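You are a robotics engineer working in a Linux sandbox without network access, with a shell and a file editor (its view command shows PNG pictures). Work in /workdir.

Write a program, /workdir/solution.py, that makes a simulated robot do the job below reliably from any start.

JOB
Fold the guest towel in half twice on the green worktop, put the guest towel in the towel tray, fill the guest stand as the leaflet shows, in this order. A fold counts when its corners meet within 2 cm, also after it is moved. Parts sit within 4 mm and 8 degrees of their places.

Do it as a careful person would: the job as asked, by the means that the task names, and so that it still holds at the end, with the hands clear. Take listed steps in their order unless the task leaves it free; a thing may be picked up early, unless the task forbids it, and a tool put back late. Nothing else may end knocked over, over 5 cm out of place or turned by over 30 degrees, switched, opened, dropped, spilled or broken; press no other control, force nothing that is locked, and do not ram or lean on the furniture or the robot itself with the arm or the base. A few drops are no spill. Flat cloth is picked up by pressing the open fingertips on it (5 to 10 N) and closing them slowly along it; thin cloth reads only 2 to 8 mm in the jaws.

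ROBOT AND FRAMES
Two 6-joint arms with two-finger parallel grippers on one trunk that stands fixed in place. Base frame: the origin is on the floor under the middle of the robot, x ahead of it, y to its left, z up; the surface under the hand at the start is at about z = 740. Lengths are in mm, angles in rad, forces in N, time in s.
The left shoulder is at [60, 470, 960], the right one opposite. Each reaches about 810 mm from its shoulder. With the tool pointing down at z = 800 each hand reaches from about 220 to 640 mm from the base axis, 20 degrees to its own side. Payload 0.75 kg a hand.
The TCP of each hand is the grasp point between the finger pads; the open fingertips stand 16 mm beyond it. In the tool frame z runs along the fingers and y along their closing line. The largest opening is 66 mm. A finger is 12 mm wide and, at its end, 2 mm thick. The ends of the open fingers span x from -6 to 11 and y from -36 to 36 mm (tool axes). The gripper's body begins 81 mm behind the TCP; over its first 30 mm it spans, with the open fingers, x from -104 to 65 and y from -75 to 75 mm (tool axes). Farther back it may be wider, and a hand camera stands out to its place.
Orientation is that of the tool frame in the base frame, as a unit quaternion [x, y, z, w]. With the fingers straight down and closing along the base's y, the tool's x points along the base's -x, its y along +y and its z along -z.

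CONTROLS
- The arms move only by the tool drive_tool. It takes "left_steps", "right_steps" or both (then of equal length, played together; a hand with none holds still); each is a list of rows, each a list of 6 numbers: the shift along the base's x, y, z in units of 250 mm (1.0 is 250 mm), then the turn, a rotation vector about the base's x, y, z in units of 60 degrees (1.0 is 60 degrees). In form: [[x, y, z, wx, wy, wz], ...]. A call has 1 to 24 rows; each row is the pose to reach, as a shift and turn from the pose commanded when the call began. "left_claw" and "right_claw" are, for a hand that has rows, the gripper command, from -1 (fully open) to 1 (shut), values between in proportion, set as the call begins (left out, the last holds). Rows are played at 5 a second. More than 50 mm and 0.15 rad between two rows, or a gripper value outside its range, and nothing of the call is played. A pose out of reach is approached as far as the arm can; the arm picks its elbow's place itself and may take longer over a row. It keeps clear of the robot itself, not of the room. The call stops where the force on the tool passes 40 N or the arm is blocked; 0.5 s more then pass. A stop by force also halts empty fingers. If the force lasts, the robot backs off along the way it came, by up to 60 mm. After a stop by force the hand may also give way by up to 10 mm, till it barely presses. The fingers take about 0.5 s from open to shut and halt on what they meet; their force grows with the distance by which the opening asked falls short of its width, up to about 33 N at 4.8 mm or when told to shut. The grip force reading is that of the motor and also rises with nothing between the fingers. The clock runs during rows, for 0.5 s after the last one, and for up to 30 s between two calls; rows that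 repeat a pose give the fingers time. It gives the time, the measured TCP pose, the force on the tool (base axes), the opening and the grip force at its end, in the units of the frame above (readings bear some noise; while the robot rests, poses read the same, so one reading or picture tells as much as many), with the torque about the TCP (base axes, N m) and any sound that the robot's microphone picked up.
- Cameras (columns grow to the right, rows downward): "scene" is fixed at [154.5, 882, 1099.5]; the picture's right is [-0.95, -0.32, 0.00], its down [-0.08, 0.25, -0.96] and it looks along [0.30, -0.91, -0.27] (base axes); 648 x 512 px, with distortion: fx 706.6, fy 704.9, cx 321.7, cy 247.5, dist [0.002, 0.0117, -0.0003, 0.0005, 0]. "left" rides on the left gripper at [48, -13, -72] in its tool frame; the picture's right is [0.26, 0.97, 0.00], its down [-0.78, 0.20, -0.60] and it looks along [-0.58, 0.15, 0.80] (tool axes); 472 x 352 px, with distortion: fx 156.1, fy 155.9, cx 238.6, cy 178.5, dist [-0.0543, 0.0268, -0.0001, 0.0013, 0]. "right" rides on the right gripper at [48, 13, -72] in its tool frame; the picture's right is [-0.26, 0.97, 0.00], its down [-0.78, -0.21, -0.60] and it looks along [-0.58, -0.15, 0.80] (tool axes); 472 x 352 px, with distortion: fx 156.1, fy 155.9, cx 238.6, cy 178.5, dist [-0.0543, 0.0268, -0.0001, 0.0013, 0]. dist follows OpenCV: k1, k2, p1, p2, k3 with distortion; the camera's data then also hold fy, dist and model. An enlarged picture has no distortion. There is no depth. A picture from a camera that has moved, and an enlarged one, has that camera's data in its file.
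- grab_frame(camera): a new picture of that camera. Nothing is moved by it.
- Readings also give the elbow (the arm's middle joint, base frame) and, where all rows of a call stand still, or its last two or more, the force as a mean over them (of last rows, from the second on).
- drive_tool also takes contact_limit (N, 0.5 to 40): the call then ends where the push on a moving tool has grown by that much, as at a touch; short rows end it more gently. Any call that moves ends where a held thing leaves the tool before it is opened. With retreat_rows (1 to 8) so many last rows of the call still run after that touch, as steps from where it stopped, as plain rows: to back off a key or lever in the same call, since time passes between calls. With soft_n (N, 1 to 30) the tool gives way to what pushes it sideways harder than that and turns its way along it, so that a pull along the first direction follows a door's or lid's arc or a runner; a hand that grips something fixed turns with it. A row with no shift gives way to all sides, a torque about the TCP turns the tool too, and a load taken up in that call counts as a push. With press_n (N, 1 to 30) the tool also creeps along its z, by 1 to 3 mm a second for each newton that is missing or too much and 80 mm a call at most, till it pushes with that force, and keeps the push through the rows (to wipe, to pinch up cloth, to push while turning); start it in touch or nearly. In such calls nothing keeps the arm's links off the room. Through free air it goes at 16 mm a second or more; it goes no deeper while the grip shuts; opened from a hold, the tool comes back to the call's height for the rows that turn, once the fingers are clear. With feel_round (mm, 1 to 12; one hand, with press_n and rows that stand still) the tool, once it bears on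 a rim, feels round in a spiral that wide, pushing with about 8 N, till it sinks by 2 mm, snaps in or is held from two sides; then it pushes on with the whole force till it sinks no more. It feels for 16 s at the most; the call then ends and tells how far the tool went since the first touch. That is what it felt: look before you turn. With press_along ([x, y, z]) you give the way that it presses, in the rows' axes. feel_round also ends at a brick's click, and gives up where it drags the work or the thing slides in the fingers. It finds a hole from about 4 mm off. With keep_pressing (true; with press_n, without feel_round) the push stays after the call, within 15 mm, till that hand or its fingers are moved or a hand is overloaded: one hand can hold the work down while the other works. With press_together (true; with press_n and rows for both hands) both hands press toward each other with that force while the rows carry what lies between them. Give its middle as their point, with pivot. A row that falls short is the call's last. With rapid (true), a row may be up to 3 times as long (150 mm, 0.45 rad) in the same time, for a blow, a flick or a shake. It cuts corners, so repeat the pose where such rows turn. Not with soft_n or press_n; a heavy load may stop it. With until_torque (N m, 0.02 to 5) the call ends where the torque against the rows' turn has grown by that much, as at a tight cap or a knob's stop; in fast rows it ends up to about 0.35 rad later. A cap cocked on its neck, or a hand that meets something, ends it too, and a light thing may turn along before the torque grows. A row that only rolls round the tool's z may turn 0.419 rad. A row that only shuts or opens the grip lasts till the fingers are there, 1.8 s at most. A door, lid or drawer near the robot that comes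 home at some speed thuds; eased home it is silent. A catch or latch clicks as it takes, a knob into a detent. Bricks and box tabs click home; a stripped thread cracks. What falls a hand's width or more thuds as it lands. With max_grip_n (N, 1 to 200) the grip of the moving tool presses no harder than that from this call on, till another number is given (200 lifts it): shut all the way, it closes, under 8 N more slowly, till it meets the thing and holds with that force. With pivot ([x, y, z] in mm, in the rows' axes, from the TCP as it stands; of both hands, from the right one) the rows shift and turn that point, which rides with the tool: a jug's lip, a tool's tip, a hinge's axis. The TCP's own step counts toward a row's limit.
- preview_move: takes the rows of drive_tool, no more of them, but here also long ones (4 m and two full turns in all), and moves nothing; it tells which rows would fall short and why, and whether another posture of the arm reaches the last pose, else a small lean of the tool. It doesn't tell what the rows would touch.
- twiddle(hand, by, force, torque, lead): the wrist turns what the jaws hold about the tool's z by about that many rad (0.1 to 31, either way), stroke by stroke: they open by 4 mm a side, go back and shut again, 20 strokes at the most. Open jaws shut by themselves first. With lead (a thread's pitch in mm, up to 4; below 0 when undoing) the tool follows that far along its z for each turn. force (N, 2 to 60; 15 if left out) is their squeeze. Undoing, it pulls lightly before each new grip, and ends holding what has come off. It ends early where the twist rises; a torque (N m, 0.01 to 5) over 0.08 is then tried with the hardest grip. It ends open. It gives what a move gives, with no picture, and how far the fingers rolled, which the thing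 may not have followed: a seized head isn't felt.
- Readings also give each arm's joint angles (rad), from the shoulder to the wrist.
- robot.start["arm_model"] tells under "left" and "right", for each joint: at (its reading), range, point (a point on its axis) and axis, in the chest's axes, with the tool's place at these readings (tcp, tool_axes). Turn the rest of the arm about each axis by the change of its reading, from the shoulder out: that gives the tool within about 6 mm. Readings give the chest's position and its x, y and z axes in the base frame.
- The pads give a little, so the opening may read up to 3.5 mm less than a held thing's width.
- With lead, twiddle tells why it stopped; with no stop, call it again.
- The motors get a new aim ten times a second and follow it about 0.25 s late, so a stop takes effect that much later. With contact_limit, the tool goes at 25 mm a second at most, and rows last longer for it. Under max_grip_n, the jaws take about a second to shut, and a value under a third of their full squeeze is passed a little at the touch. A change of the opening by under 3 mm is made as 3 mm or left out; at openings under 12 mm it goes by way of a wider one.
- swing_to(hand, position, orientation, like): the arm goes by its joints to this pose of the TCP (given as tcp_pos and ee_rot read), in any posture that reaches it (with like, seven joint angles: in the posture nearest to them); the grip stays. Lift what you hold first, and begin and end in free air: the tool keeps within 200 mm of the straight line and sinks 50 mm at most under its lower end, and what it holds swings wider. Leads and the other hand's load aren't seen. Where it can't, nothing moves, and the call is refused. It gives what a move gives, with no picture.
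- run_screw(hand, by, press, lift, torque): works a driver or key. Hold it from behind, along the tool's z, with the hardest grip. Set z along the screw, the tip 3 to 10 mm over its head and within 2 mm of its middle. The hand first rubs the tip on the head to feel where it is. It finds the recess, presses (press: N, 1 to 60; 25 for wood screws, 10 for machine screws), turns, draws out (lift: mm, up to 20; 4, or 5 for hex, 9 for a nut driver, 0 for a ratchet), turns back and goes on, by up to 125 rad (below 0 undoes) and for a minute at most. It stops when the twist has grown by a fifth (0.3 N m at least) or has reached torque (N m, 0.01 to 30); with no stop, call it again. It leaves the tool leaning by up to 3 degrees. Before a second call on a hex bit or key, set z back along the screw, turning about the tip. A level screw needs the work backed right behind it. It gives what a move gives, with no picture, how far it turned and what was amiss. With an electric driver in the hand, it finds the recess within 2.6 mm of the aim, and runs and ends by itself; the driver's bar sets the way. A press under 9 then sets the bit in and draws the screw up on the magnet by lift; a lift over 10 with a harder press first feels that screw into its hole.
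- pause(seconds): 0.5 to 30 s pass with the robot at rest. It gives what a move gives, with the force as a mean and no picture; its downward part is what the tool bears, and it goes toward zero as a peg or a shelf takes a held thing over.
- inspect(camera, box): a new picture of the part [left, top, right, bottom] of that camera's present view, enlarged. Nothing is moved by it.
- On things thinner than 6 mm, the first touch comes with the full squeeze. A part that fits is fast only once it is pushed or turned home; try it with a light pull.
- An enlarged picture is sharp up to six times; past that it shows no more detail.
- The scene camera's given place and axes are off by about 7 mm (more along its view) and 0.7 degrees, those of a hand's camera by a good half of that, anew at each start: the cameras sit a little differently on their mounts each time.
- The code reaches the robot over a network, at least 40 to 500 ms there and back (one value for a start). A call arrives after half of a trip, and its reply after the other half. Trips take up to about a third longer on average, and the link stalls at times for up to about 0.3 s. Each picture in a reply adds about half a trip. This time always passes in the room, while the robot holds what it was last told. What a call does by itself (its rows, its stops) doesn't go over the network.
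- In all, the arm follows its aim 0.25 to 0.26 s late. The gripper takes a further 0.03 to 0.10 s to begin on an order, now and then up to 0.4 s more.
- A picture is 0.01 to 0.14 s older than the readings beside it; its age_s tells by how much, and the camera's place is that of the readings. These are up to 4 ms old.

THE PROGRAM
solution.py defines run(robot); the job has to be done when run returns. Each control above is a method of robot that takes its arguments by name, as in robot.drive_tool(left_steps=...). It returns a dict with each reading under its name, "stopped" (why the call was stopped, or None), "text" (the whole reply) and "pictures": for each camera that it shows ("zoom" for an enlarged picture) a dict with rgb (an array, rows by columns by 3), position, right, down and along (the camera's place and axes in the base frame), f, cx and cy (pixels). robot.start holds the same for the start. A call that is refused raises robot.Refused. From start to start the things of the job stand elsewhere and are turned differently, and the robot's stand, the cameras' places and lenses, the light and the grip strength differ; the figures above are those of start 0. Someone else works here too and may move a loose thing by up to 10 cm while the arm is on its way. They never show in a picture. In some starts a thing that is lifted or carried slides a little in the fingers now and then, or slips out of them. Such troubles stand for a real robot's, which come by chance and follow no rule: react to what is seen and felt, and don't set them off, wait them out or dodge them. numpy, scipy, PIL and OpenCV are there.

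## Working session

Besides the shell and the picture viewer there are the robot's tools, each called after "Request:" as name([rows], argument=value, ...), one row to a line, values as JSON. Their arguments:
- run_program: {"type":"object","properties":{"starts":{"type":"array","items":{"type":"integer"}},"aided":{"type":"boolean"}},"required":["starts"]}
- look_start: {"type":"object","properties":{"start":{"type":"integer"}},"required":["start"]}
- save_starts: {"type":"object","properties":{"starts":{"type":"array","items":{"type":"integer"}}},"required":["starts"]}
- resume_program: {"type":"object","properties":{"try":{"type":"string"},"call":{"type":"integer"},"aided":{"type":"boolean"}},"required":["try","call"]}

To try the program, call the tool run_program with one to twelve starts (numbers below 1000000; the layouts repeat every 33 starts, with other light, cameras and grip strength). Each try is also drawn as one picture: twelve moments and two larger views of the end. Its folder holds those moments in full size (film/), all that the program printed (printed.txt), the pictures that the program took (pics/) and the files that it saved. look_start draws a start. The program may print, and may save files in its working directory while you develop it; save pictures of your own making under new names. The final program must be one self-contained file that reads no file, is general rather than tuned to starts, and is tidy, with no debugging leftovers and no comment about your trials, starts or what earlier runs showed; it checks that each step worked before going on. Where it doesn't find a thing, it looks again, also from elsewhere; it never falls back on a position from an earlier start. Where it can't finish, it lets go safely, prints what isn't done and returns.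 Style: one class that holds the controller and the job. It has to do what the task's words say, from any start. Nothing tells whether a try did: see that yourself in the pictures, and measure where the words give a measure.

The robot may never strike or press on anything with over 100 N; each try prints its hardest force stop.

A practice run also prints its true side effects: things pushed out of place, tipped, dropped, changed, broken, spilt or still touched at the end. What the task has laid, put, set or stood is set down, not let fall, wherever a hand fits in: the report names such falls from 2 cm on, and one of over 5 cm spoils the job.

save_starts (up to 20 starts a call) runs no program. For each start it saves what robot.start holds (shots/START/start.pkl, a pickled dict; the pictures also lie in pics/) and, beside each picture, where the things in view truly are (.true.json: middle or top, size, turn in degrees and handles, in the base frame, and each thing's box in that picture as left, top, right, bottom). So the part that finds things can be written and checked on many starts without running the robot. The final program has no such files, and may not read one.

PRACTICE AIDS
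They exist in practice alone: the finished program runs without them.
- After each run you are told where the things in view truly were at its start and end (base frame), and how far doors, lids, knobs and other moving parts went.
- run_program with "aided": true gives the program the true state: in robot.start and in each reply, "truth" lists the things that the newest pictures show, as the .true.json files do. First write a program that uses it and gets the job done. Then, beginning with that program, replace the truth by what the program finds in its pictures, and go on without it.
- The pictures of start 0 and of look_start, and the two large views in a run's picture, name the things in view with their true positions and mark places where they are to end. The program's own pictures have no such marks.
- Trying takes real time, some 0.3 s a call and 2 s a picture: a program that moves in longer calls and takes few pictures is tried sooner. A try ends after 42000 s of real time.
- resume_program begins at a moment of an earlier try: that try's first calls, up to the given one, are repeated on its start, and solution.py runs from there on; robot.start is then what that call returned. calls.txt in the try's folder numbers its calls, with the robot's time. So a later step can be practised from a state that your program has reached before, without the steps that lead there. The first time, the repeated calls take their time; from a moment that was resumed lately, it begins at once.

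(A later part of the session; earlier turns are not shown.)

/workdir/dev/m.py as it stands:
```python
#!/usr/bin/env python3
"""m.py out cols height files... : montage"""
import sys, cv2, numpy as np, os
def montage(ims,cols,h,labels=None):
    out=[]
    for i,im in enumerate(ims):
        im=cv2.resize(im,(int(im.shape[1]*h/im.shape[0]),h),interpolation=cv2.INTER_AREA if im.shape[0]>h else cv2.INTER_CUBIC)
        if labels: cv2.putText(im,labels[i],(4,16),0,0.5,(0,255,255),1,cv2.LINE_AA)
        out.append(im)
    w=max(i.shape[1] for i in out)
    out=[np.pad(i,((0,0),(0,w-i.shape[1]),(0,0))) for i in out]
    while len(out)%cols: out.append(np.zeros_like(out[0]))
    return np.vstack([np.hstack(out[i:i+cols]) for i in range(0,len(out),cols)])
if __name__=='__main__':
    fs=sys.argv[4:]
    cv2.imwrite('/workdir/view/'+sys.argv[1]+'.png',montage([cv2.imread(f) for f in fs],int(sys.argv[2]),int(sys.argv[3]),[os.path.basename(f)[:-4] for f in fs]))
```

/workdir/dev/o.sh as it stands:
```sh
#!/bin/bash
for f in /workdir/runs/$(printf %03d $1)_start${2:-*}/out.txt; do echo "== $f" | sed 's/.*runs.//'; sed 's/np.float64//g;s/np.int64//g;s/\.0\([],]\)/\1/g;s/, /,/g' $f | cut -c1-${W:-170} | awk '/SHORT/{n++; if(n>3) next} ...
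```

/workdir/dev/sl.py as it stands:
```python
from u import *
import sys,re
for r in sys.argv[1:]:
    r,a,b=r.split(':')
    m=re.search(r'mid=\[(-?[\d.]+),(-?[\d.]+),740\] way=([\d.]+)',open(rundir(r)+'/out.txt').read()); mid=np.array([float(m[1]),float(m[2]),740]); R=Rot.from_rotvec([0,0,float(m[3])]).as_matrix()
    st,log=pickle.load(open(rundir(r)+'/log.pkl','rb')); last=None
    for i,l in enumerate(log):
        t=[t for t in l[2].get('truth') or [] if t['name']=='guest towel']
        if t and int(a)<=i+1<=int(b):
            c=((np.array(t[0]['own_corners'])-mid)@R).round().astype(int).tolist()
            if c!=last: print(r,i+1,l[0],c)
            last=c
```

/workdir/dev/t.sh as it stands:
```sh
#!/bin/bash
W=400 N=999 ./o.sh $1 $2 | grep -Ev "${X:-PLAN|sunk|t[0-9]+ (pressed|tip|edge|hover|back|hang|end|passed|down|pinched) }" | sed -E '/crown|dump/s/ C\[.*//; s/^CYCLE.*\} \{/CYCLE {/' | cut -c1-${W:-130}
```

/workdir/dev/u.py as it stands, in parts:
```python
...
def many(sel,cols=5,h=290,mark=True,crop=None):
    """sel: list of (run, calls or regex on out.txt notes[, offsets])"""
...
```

```bash
cd /workdir/dev; ./t.sh 33
```

```text
033_start11/out.txt
CYCLE {mid=[428,-132,740] way=0.6 mer=26 roo=38}
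Trying again: the cotton pot has been moved
169 t259 took 400 l4.2{0:[33,-3,-15]} r7.0{2:[-31,-20,14]}
177 t276 crown [[179,2.7],[144,5.1],[301,6.5],[431,8.4],[409,8.8]]
198 t309 dump [[[380,-206],8],[[608,-197],12],[[381,-208],5.7],[[399,17],11],[[571,-181],13],[[567,3],20]]
TROUBLE 198 the towel's hem doesn't lie flat
CYCLE {mid=[428,-132,740] way=0.6 mer=26 roo=39}
241 t372 took 314 l2.9{3:[33,-2,31]} r12{1:[-6,-7,24]}
259 t396 took 412 l2.6{3:[35,-7,25]} r0{1:[8,-24,32]}
271 t410 took 394 l2.6{3:[36,-7,25]} r0{1:[29,-60,14]}
283 t423 took 402 l2.6{3:[35,-8,25]} r0{1:[16,-21,26]}
295 t436 took 393 l2.6{3:[35,-8,25]} r0{}
TROUBLE 295 the fingers miss the hanging towel
CYCLE {mid=[428,-132,740] way=0.6 mer=26 roo=39}
340 t512 took 387 l2.6{1:[38,-15,-10]} r3.8{3:[32,10,6]}
359 t537 took 414 l2.6{1:[30,-9,-19]} r0{3:[11,-20,33]}
371 t551 took 396 l2.6{1:[30,-9,-19]} r0{3:[31,-56,19]}
383 t564 took 404 l2.6{1:[30,-9,-19]} r2.6{3:[14,-1,5]}
390 t580 crown [[210,2.5],[318,3.2],[141,3.7]]
  STOP 404 row 9 (left hand): the force on the tool passed its limit at 40 
TROUBLE 404 stopped in row 9 (left hand): the force on the tool passed its limit at 40 N (the readings are from after the stop); t
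[409 t618 r1786] end
033_start16/out.txt
CYCLE {mid=[436,-36,740] way=0.5 mer=24 roo=34}
144 t254 took 398 l2.7{0:[37,-1,22]} r8.1{2:[-13,-35,38]}
151 t272 crown [[162,2.9],[351,3],[136,16]]
173 t311 dump [[[602,91],11],[[384,-101],12],[[535,-117],14],[[594,-90],14],[[369,-98],14],[[499,-90],14]]
TROUBLE 173 the towel's hem doesn't lie flat
CYCLE {mid=[428,-36,740] way=0.5 mer=24 roo=33}
TROUBLE 207 the towel's lowest point isn't to be made out
CYCLE {mid=[436,-36,740] way=0.5 mer=24 roo=34}
254 t465 took 328 l3.8{3:[49,2,40]} r6.2{1:[62,-41,-2]}
269 t491 took 404 l3.8{3:[49,6,30]} r2.7{1:[17,-0,9]}
276 t508 crown [[369,6.1],[129,6.1]]
279 t512 crown [[368,5.1],[127,6.1],[421,9]]
282 t516 crown [[122,5.2]]
TROUBLE 282 no second corner is to be had
[289 t538 r1349] end
033_start20/out.txt
CYCLE {mid=[476,-100,740] way=0.7 mer=27 roo=44}
167 t238 took 372 l2.5{0:[49,-8,43]} r6.1{2:[-8,-39,47]}
186 t264 took 381 l2.5{0:[51,16,23]} r2.9{2:[27,2,3]}
202 t285 took 367 l2.5{0:[52,-1,-12]} r2.5{2:[25,-3,3]}
221 t310 took 322 l2.5{0:[43,8,-14]} r0{}
233 t328 took 319 l2.5{0:[43,8,-14]} r6.5{2:[27,-2,23]}
TROUBLE 242 the towel's lowest point isn't to be made out
CYCLE {mid=[476,-100,740] way=0.7 mer=27 roo=44}
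288 t415 took 371 l2.5{3:[32,3,6]} r4.3{1:[15,-18,35]}
304 t436 took 405 l2.5{3:[30,2,5]} r0{1:[15,-17,20]}
316 t449 took 420 l2.5{3:[30,2,5]} r0{1:[0,-10,30]}
328 t463 took 396 l2.5{3:[30,2,5]} r2.2{1:[18,-2,28]}
336 t479 crown [[144,4],[430,4.5]]
339 t481 crown [[140,4.2],[430,4.2]]
342 t484 crown [[134,4]]
TROUBLE 342 no second corner is to be had
CYCLE {mid=[476,-100,740] way=0.7 mer=27 roo=44}
  SHORT 375 ['r(row 18: the arm is stretched; short by 6.0 mm and 0.0 rad)']
391 t564 took 346 l2.3{0:[39,-18,19],1:[15,0,-7]} r7.0{2:[-6,11,28]}
407 t585 took 400 l2.3{1:[6,-0,-7]} r0{3:[57,29,-1]}
419 t599 took 425 l2.3{1:[6,-0,-7]} r2.9{3:[21,-3,47]}
427 t615 crown [[244,1.5],[361,2.5],[455,6.3],[126,10]]
448 t649 dump [[[325,-36],2.5],[[500,113],5.1],[[509,-266],7.9],[[645,-158],8.9],[[494,-252],3.3],[[688,-77],4.9],[[311,-15],7]]
487 t691 sheet {mid=[465,-68,740] way=0.76 siz=[163,323] fil=0.88} C[[-28,-124,3],[-43,150,3],[-35,144,13],[-17,-132,14]]
TROUBLE 487 the towel's corners don't meet
[490 t699 r1960] end
033_start22/out.txt
CYCLE {mid=[436,-44,740] way=0.4 mer=17 roo=22}
134 t198 took 385 l2.5{0:[45,2,22],1:[-31,20,-49]} r2.7{2:[12,-41,-14]}
153 t224 took 407 l2.5{0:[39,7,16]} r2.1{2:[17,-2,42]}
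160 t239 crown [[237,2.8],[124,3.9],[437,4.8]]
  STOP 171 row 21 (right hand): the held thing left the tool; the commanded
TROUBLE 171 stopped in row 21 (right hand): the held thing left the tool; the commanded pose is now the measured one
CYCLE {mid=[436,-44,740] way=0.4 mer=17 roo=22}
226 t350 took 245 l2.5{2:[40,-3,11]} r10{}
241 t371 took 410 l2.5{2:[34,4,4]} r0.8{0:[5,4,-34]}
248 t387 crown [[350,2.9],[123,12]]
251 t390 crown [[352,2.2],[120,12]]
254 t393 crown [[117,11]]
TROUBLE 254 no second corner is to be had
CYCLE {mid=[436,-44,740] way=0.4 mer=17 roo=22}
  SHORT 291 ['r(row 18: the arm is stretched; short by 8.0 mm and 0.017 rad)']
307 t482 took 354 l2.5{0:[34,-4,-3]} r7.2{}
326 t507 took 362 l2.3{0:[30,-3,-4]} r0{2:[44,-26,2]}
338 t521 took 422 l2.3{0:[30,-2,-4]} r0{2:[-16,-5,28]}
350 t536 took 390 l2.3{0:[30,-2,-4]} r2.3{2:[10,3,-6]}
366 t558 took 394 l3.2{0:[32,-0,-16]} r2.3{2:[10,-1,-7]}
374 t575 crown [[208,2.8],[144,4.7]]
  STOP 380 row 4 (right hand): the held thing left the tool; the commanded 
383 t591 missed  l3.2{0:[33,0,-15]} r0{1:[44,10,27]}
389 t598 crown [[191,2.9],[127,5]]
409 t632 dump [[[567,-149],6.9],[[588,71],7.1],[[451,75],9.4],[[569,-156],3.2],[[623,-102],4.9],[[344,-156],11],[[616,21],18]]
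TROUBLE 409 the towel's hem doesn't lie flat
[412 t640 r1926] end
033_start27/out.txt
CYCLE {mid=[436,-76,740] way=0.6 mer=32 roo=44}
129 t182 took 390 l0{0:[35,-41,25]} r2.8{2:[16,-51,-3]}
141 t195 took 388 l2.8{0:[43,-10,30]} r2.8{2:[16,-48,-6]}
160 t220 took 358 l2.6{0:[42,18,14]} r3.7{2:[49,-4,2]}
179 t245 took 324 l2.6{0:[38,2,21]} r3.6{2:[50,-2,-6]}
197 t268 took 383 l2.6{0:[40,4,19]} r2.6{2:[0,2,40]}
  STOP 198 row 16 (right hand): the held thing left the tool; the commanded
TROUBLE 198 stopped in row 16 (right hand): the held thing left the tool; the commanded pose is now the measured one
CYCLE {mid=[436,-76,740] way=0.6 mer=33 roo=46}
247 t350 took 327 l2.9{2:[38,-3,1]} r9.8{0:[56,14,-17]}
263 t372 took 398 l2.6{2:[29,-1,-2]} r2.4{0:[15,-1,16],1:[-64,-28,14]}
271 t388 crown [[189,2.1],[145,3.3],[434,4.1],[94,9.6]]
292 t421 dump [[[444,-226],3.7],[[433,115],6],[[640,-171],14],[[439,-225],2.1],[[272,-2],3.1],[[639,-71],5.8],[[432,155],12]]
328 t460 sheet {mid=[442,-72,740] way=0.64 siz=[200,311] fil=0.9} C[[-76,-140,13],[-96,131,9],[-97,148,3],[-85,-130,3]]
364 t501 sheet {mid=[460,-52,740] way=0.69 siz=[150,200] fil=0.97} C[[114,-82,7],[103,-85,17],[98,-89,28],[104,-87,3]]
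CYCLE {mid=[436,-76,740] way=0.6 mer=33 roo=46}
409 t571 took 187 l7.4{} r11{0:[-23,-17,21],1:[-22,-11,12],2:[-16,-14,12]}
430 t599 took 264 l3.8{} r2.2{1:[21,-3,39],2:[8,-29,13]}
445 t620 took 432 l2.6{3:[34,-0,-4]} r2.2{1:[5,-28,21]}
453 t636 crown [[224,1.6],[143,2.9],[318,3.2]]
473 t672 dump [[[403,-205],3],[[492,150],5.6],[[403,-207],2.6],[[283,37],4.1],[[580,-138],12],[[632,-83],13]]
509 t712 sheet {mid=[423,-88,740] way=0.52 siz=[196,319] fil=0.85} C[[-97,139,22],[-96,-130,14],[-110,-126,3],[-71,145,3]]
TROUBLE 509 the towel's corners don't meet
[512 t720 r2290] end
033_start9/out.txt
CYCLE {mid=[452,4,740] way=0.5 mer=24 roo=50}
TROUBLE 100 the fingers don't get hold of the towel
CYCLE {mid=[452,4,740] way=0.5 mer=25 roo=52}
139 t194 took 370 l2.4{0:[43,-1,13]} r5.9{2:[-10,-47,28]}
158 t219 took 355 l2.4{0:[33,2,1]} r2.4{2:[38,4,-26]}
174 t240 took 358 l2.4{0:[46,-2,2]} r2.4{2:[24,-1,-31]}
193 t265 took 368 l2.4{0:[42,8,-8]} r0{2:[24,12,34]}
205 t278 took 360 l2.4{0:[42,8,-8]} r0{}
217 t291 took 363 l2.4{0:[42,8,-8]} r2.1{2:[28,5,28]}
233 t312 took 408 l2.4{0:[38,-4,2]} r1.8{2:[22,-20,6]}
240 t327 crown [[267,2.5],[167,11]]
  STOP 253 row 13 (right hand): the held thing left the tool; the commanded
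TROUBLE 253 stopped in row 13 (right hand): the held thing left the tool; the commanded pose is now the measured one
CYCLE {mid=[452,4,740] way=0.5 mer=25 roo=52}
299 t427 took 373 l2.4{1:[31,-2,-11]} r4.2{3:[24,-19,18]}
318 t451 took 403 l2.4{1:[23,0,-17]} r0{3:[22,-25,31]}
330 t464 took 382 l2.4{1:[23,0,-17]} r0{}
342 t477 took 393 l2.4{1:[23,0,-17]} r3.8{3:[29,-3,27]}
349 t492 crown [[336,2.2],[195,2.2],[180,10]]
  SHORT 364 ["l(row 1: the arm can't take that pose from this posture; short by 0.0 mm and 0.07"]
369 t523 dump [[[576,176],5.9],[[637,-4],9.9],[[393,-112],12],[[594,-57],12],[[469,168],19]]
TROUBLE 369 the towel's hem doesn't lie flat
[372 t531 r1574] end
```

```bash
cd /workdir/dev; W=100 N=999 ./o.sh 33 11 | grep -E " tip " | sed -n 5,14p | tr '\n' ';';  W=100 N=999 ./o.sh 33 9 | grep -E " tip " | sed -n 7,12p | tr '\n' ';'; python3 -c "
from u import *
many([('33_11',[k+d for k in (259,271,371) for d in(-9,-7,-5,-2,-1,0)]),('33_9',[k+d for k in (193,205) for d in(-9,-7,-5,-2,-1,0)])],6,240)"
```

```text
252 t389 tip [-3,3.9,18] 390;254 t392 tip [-24,-33,2.1] 406;264 t403 tip [-65,-13,30] 379;266 t405 tip [-58,-26,17] 391;276 t416 tip [-1.1,7.2,19] 389;278 t418 tip [-22,-31,2.1] 406;288 t430 tip [-66,-11,28] 380;290 t432 tip [-64,-36,13] 395;333 t504 tip [18,-4.4,26] 391;335 t507 tip [17,-1.7,25] 393;186 t258 tip [25,-1.6,28] 357;188 t260 tip [9.2,-32,13] 373;198 t271 tip [1.9,-60,39] 347;200 t274 tip [10,-69,26] 360;210 t284 tip [24,-3.5,28] 358;212 t286 tip [11,-32,12] 373;
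```

View /workdir/view/a.png

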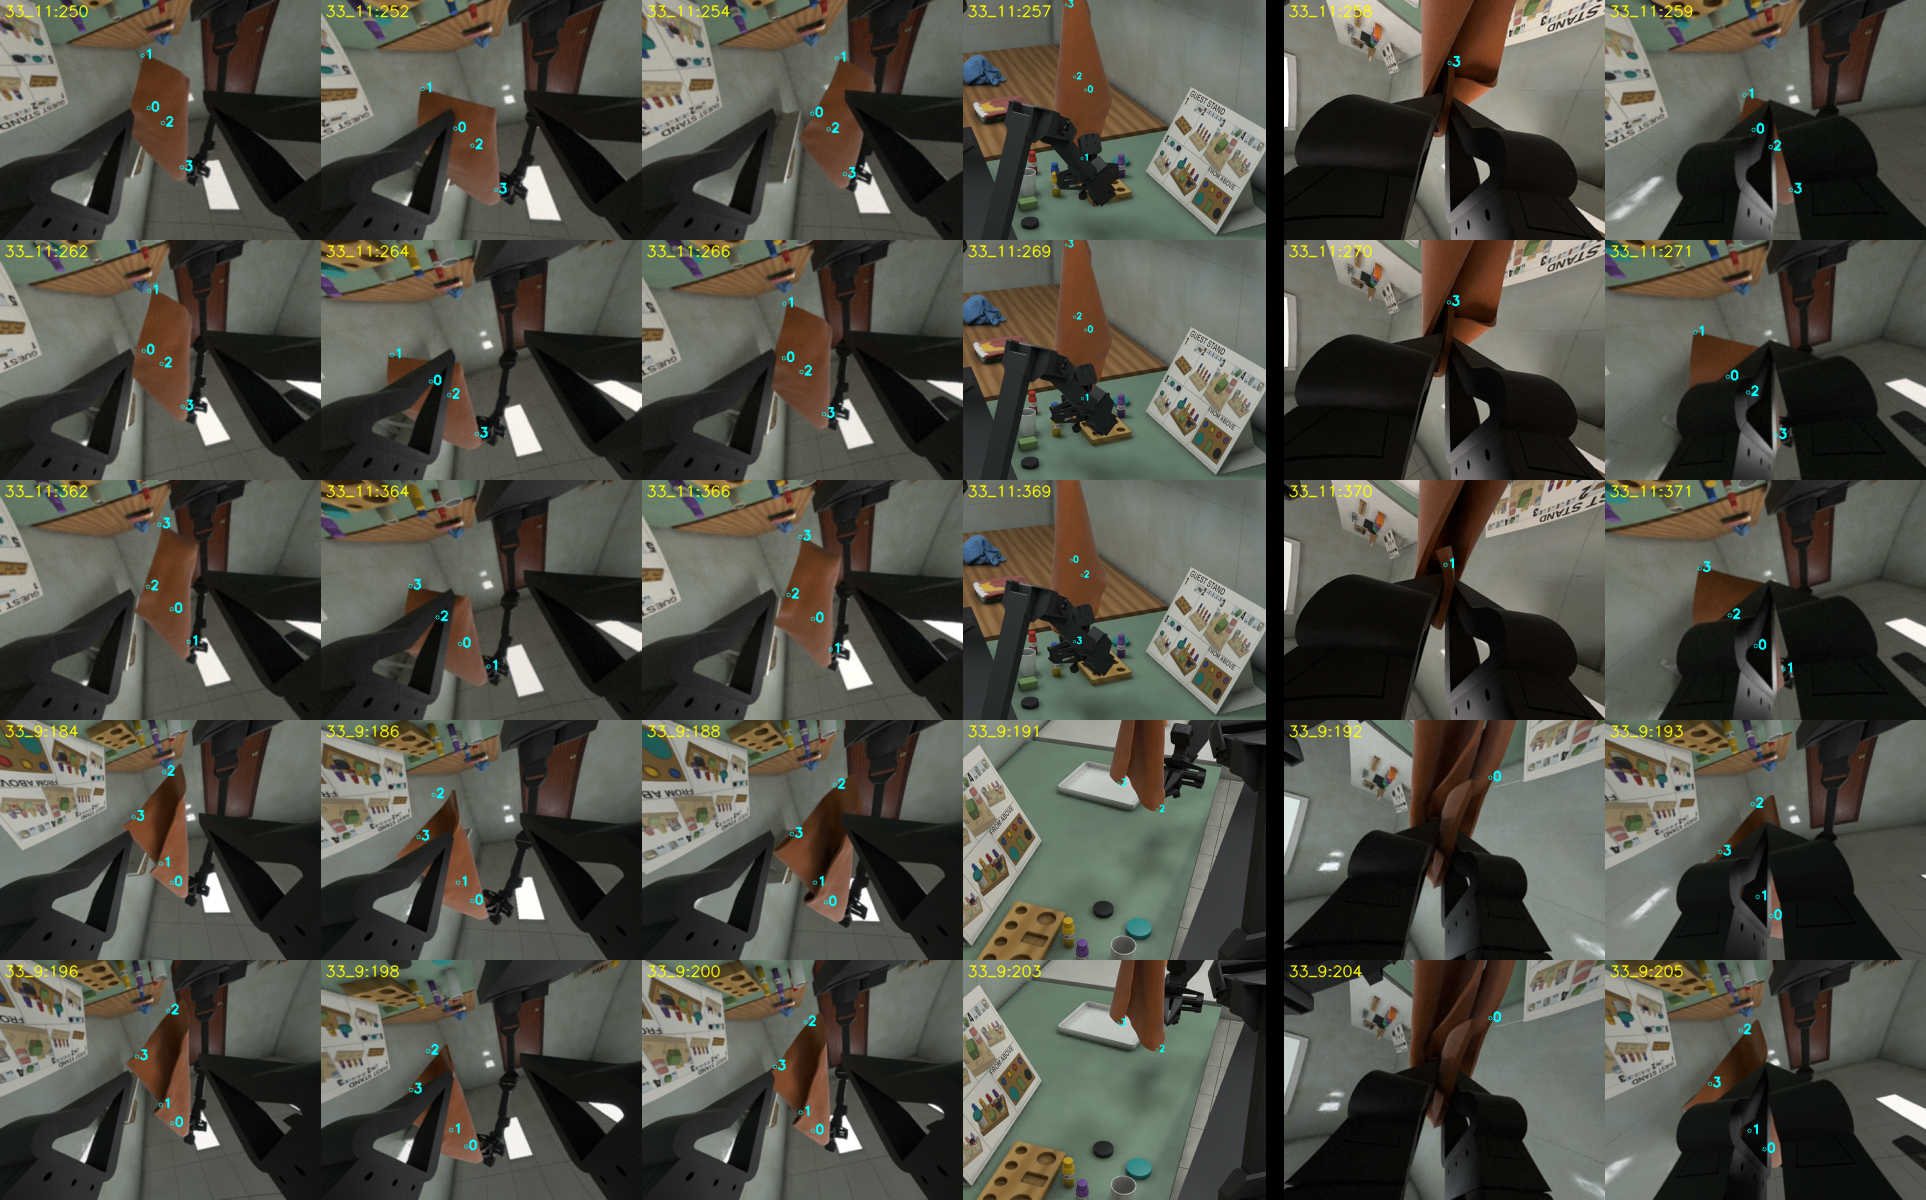

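```bash
cd /workdir/dev; W=200 N=999 ./o.sh 33 | grep -E "out.txt| edge |crown" | sed -E 's/crown.* C\[/crown C[/' | awk '{k=$3 $4} k!=last{print} {last=k}' | cut -c1-100; python3 -c "
from u import *
many([('33_11',[176,190,198,389]),('33_16',[150,165,173,275]),('33_20',[335,426,440,448]),('33_22',[247,388,401,409]),('33_9',[348,361,369,239])],5,280)"
```

```text
177 t276 crown C[[140,212,86],[-10,110,5],[-62,-202,3],[-51,-48,5]]
190 t297 edge  C[[-126,143,427],[-121,-112,389],[-116,-49,71],[-72,39,179]]
390 t580 crown C[[-50,113,7],[132,214,87],[-105,-20,3],[73,-230,7]]
403 t604 edge  C[[-127,-134,418],[-124,139,424],[-21,25,151],[-106,-94,88]]
033_start16/out.txt
151 t272 crown C[[121,201,53],[-7,139,6],[44,-231,7],[-66,-100,4]]
165 t297 edge  C[[-141,119,413],[-137,-120,424],[-116,-49,72],[-130,-139,209]]
276 t508 crown C[[-94,-72,3],[49,-229,18],[-15,114,3],[115,197,25]]
033_start20/out.txt
336 t479 crown C[[-31,-45,3],[2,-223,8],[7,138,4],[149,191,69]]
427 t615 crown C[[-87,127,3],[142,180,91],[-108,-77,3],[6,-259,3]]
440 t636 edge  C[[-115,-147,430],[-124,120,429],[-69,127,84],[-87,-143,77]]
033_start22/out.txt
160 t239 crown C[[120,211,44],[-103,134,8],[35,-235,3],[-41,-47,3]]
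248 t387 crown C[[14,-230,28],[-115,-70,3],[113,215,61],[29,95,18]]
374 t575 crown C[[120,225,80],[-58,110,11],[14,-228,17],[-43,-46,6]]
389 t598 crown C[[120,225,80],[-51,141,8],[-3,-209,18],[-45,-31,7]]
401 t620 edge  C[[-129,141,432],[-129,-131,436],[-144,-76,73],[-79,76,176]]
033_start27/out.txt
271 t388 crown C[[38,-229,10],[-109,-21,3],[133,203,75],[-32,135,3]]
284 t408 edge  C[[-105,-141,80],[-133,131,88],[-118,122,430],[-136,-125,400]]
453 t636 crown C[[-74,-49,3],[34,-238,4],[-71,142,7],[138,206,80]]
465 t659 edge  C[[-169,139,117],[-145,-109,80],[-128,-141,416],[-124,132,422]]
033_start9/out.txt
240 t327 crown C[[120,217,69],[136,106,72],[40,-227,9],[-75,19,6]]
252 t349 edge  C[[-134,140,434],[-102,104,335],[-130,-163,182],[-134,-140,425]]
349 t492 crown C[[-53,138,6],[123,213,88],[-103,-55,3],[57,-229,3]]
361 t511 edge  C[[-132,-127,443],[-126,133,446],[-111,-67,154],[-106,-86,69]]
```

View /workdir/view/a.png

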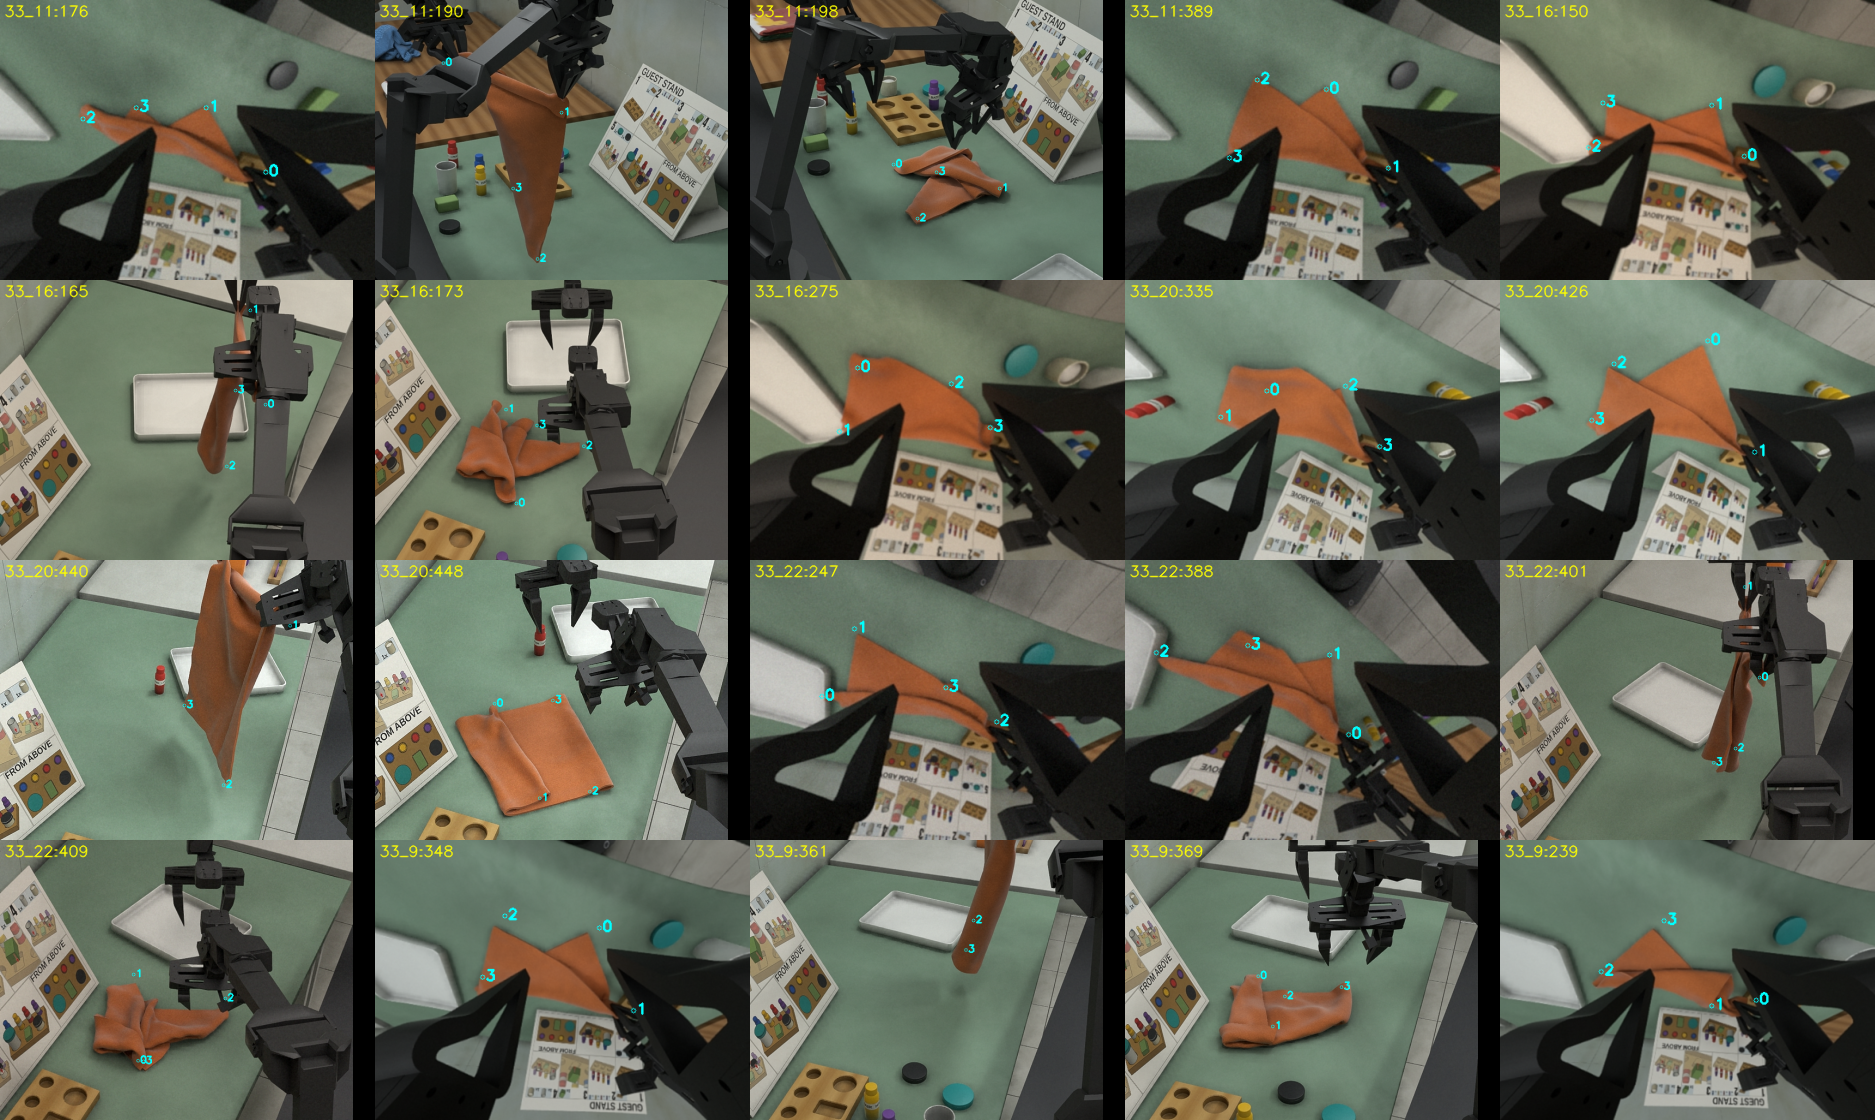

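```bash
cd /workdir/dev; W=140 N=999 ./o.sh 33 27 | grep -E " (hover|hang|back|end|pinched|pressed) " | awk '$1>295 && $1<365 || $1>473'; W=140 N=999 ./o.sh 33 20 | grep -E " (hover|hang|back|end|pinched) " | awk '$1>448'; python3 sl.py 33_27:502:507; python3 -c "
from u import *
many([('33_27',[489,493,494,497,498,507,508,509,328,362,363,364]),('33_11',[403,409]),('33_20',[487])],5,280)"
```

```text
296 t425 hover [[-93,152],[-82,-125]] C[[-80,-125,3],[-92,151,3],[82,122,46],[59,-142,11]]
300 t432 pressed [[0.6,-2.8,-0.8],[-0.9,-0.2,1.4]]
305 t435 pinched  l4.2{1:[19,-4,8]} r4.9{0:[19,0,14]}
308 t442 hang  C[[-140,-146,399],[-143,125,395],[-118,114,27],[-107,-160,32]]
314 t450 back [[-93,148],[-86,-130]] C[[-29,-145,62],[-31,130,65],[-93,146,3],[-84,-131,3]]
318 t453 back [[-94,149],[-85,-131]] C[[-50,-134,27],[-61,140,35],[-93,146,3],[-84,-131,3]]
322 t455 end  C[[-59,-133,16],[-79,141,15],[-93,146,3],[-84,-131,3]]
332 t467 hover [[97,158],[-99,149]] C[[-76,-140,13],[-96,131,9],[-97,148,3],[-85,-130,3]]
337 t475 pressed [[-0.8,-0.2,0.4],[1.4,2,0.3]]
342 t478 pinched  l9.2{} r6.5{1:[13,-4,-4],2:[18,3,11]}
345 t485 hang  C[[107,-68,5],[106,-83,271],[105,-86,254],[99,-73,3]]
350 t492 back [[99,110],[110,-87]] C[[106,-83,6],[-13,-94,75],[-24,-96,63],[95,-87,3]]
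354 t494 back [[93,111],[111,-85]] C[[106,-83,6],[56,-87,51],[49,-89,35],[95,-87,3]]
358 t496 end  C[[115,-79,7],[75,-85,37],[69,-87,22],[104,-84,3]]
477 t676 hover [[-63,185],[-100,-90]] C[[-64,182,3],[-99,-91,4],[68,-136,17],[90,128,8]]
481 t682 pressed [[-0,1.5,-0.1],[0.9,-1.7,0.9]]
486 t686 pinched  l3.0{0:[9,0,1]} r4.2{1:[19,1,12]}
489 t693 hang  C[[-141,123,406],[-141,-146,408],[-135,-162,35],[-124,114,31]]
495 t702 back [[-83,142],[-101,-119]] C[[-30,124,73],[-29,-145,69],[-90,-130,3],[-51,137,3]]
499 t704 back [[-81,144],[-99,-114]] C[[-52,130,48],[-65,-136,38],[-89,-130,3],[-51,137,3]]
503 t706 end  C[[-64,136,27],[-78,-132,17],[-90,-130,3],[-50,140,3]]
452 t653 hover [[-74,147],[-85,-129]] C[[78,-135,22],[67,132,8],[-35,141,4],[-57,-130,3]]
461 t662 pinched  l6.8{2:[23,-3,30]} r4.9{3:[25,1,27]}
464 t669 hang  C[[-127,-141,69],[-142,135,80],[-148,120,372],[-139,-146,389]]
470 t678 back [[-46,149],[-52,-126]] C[[-23,-125,3],[-25,147,3],[-32,131,37],[-27,-144,47]]
474 t680 back [[-45,152],[-51,-125]] C[[-23,-125,3],[-26,147,3],[-17,139,15],[-11,-133,16]]
478 t682 end  C[[-23,-124,2],[-28,146,2],[-31,137,13],[-15,-133,7]]
33_27 502 grab_frame [[-64, 137, 27], [-76, -131, 17], [-88, -129, 3], [-50, 141, 3]]
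33_27 504 drive_tool [[-81, 138, 24], [-89, -130, 9], [-101, -127, 2], [-62, 142, 2]]
33_27 505 drive_tool [[-97, 140, 22], [-94, -129, 14], [-109, -125, 3], [-71, 146, 3]]
```

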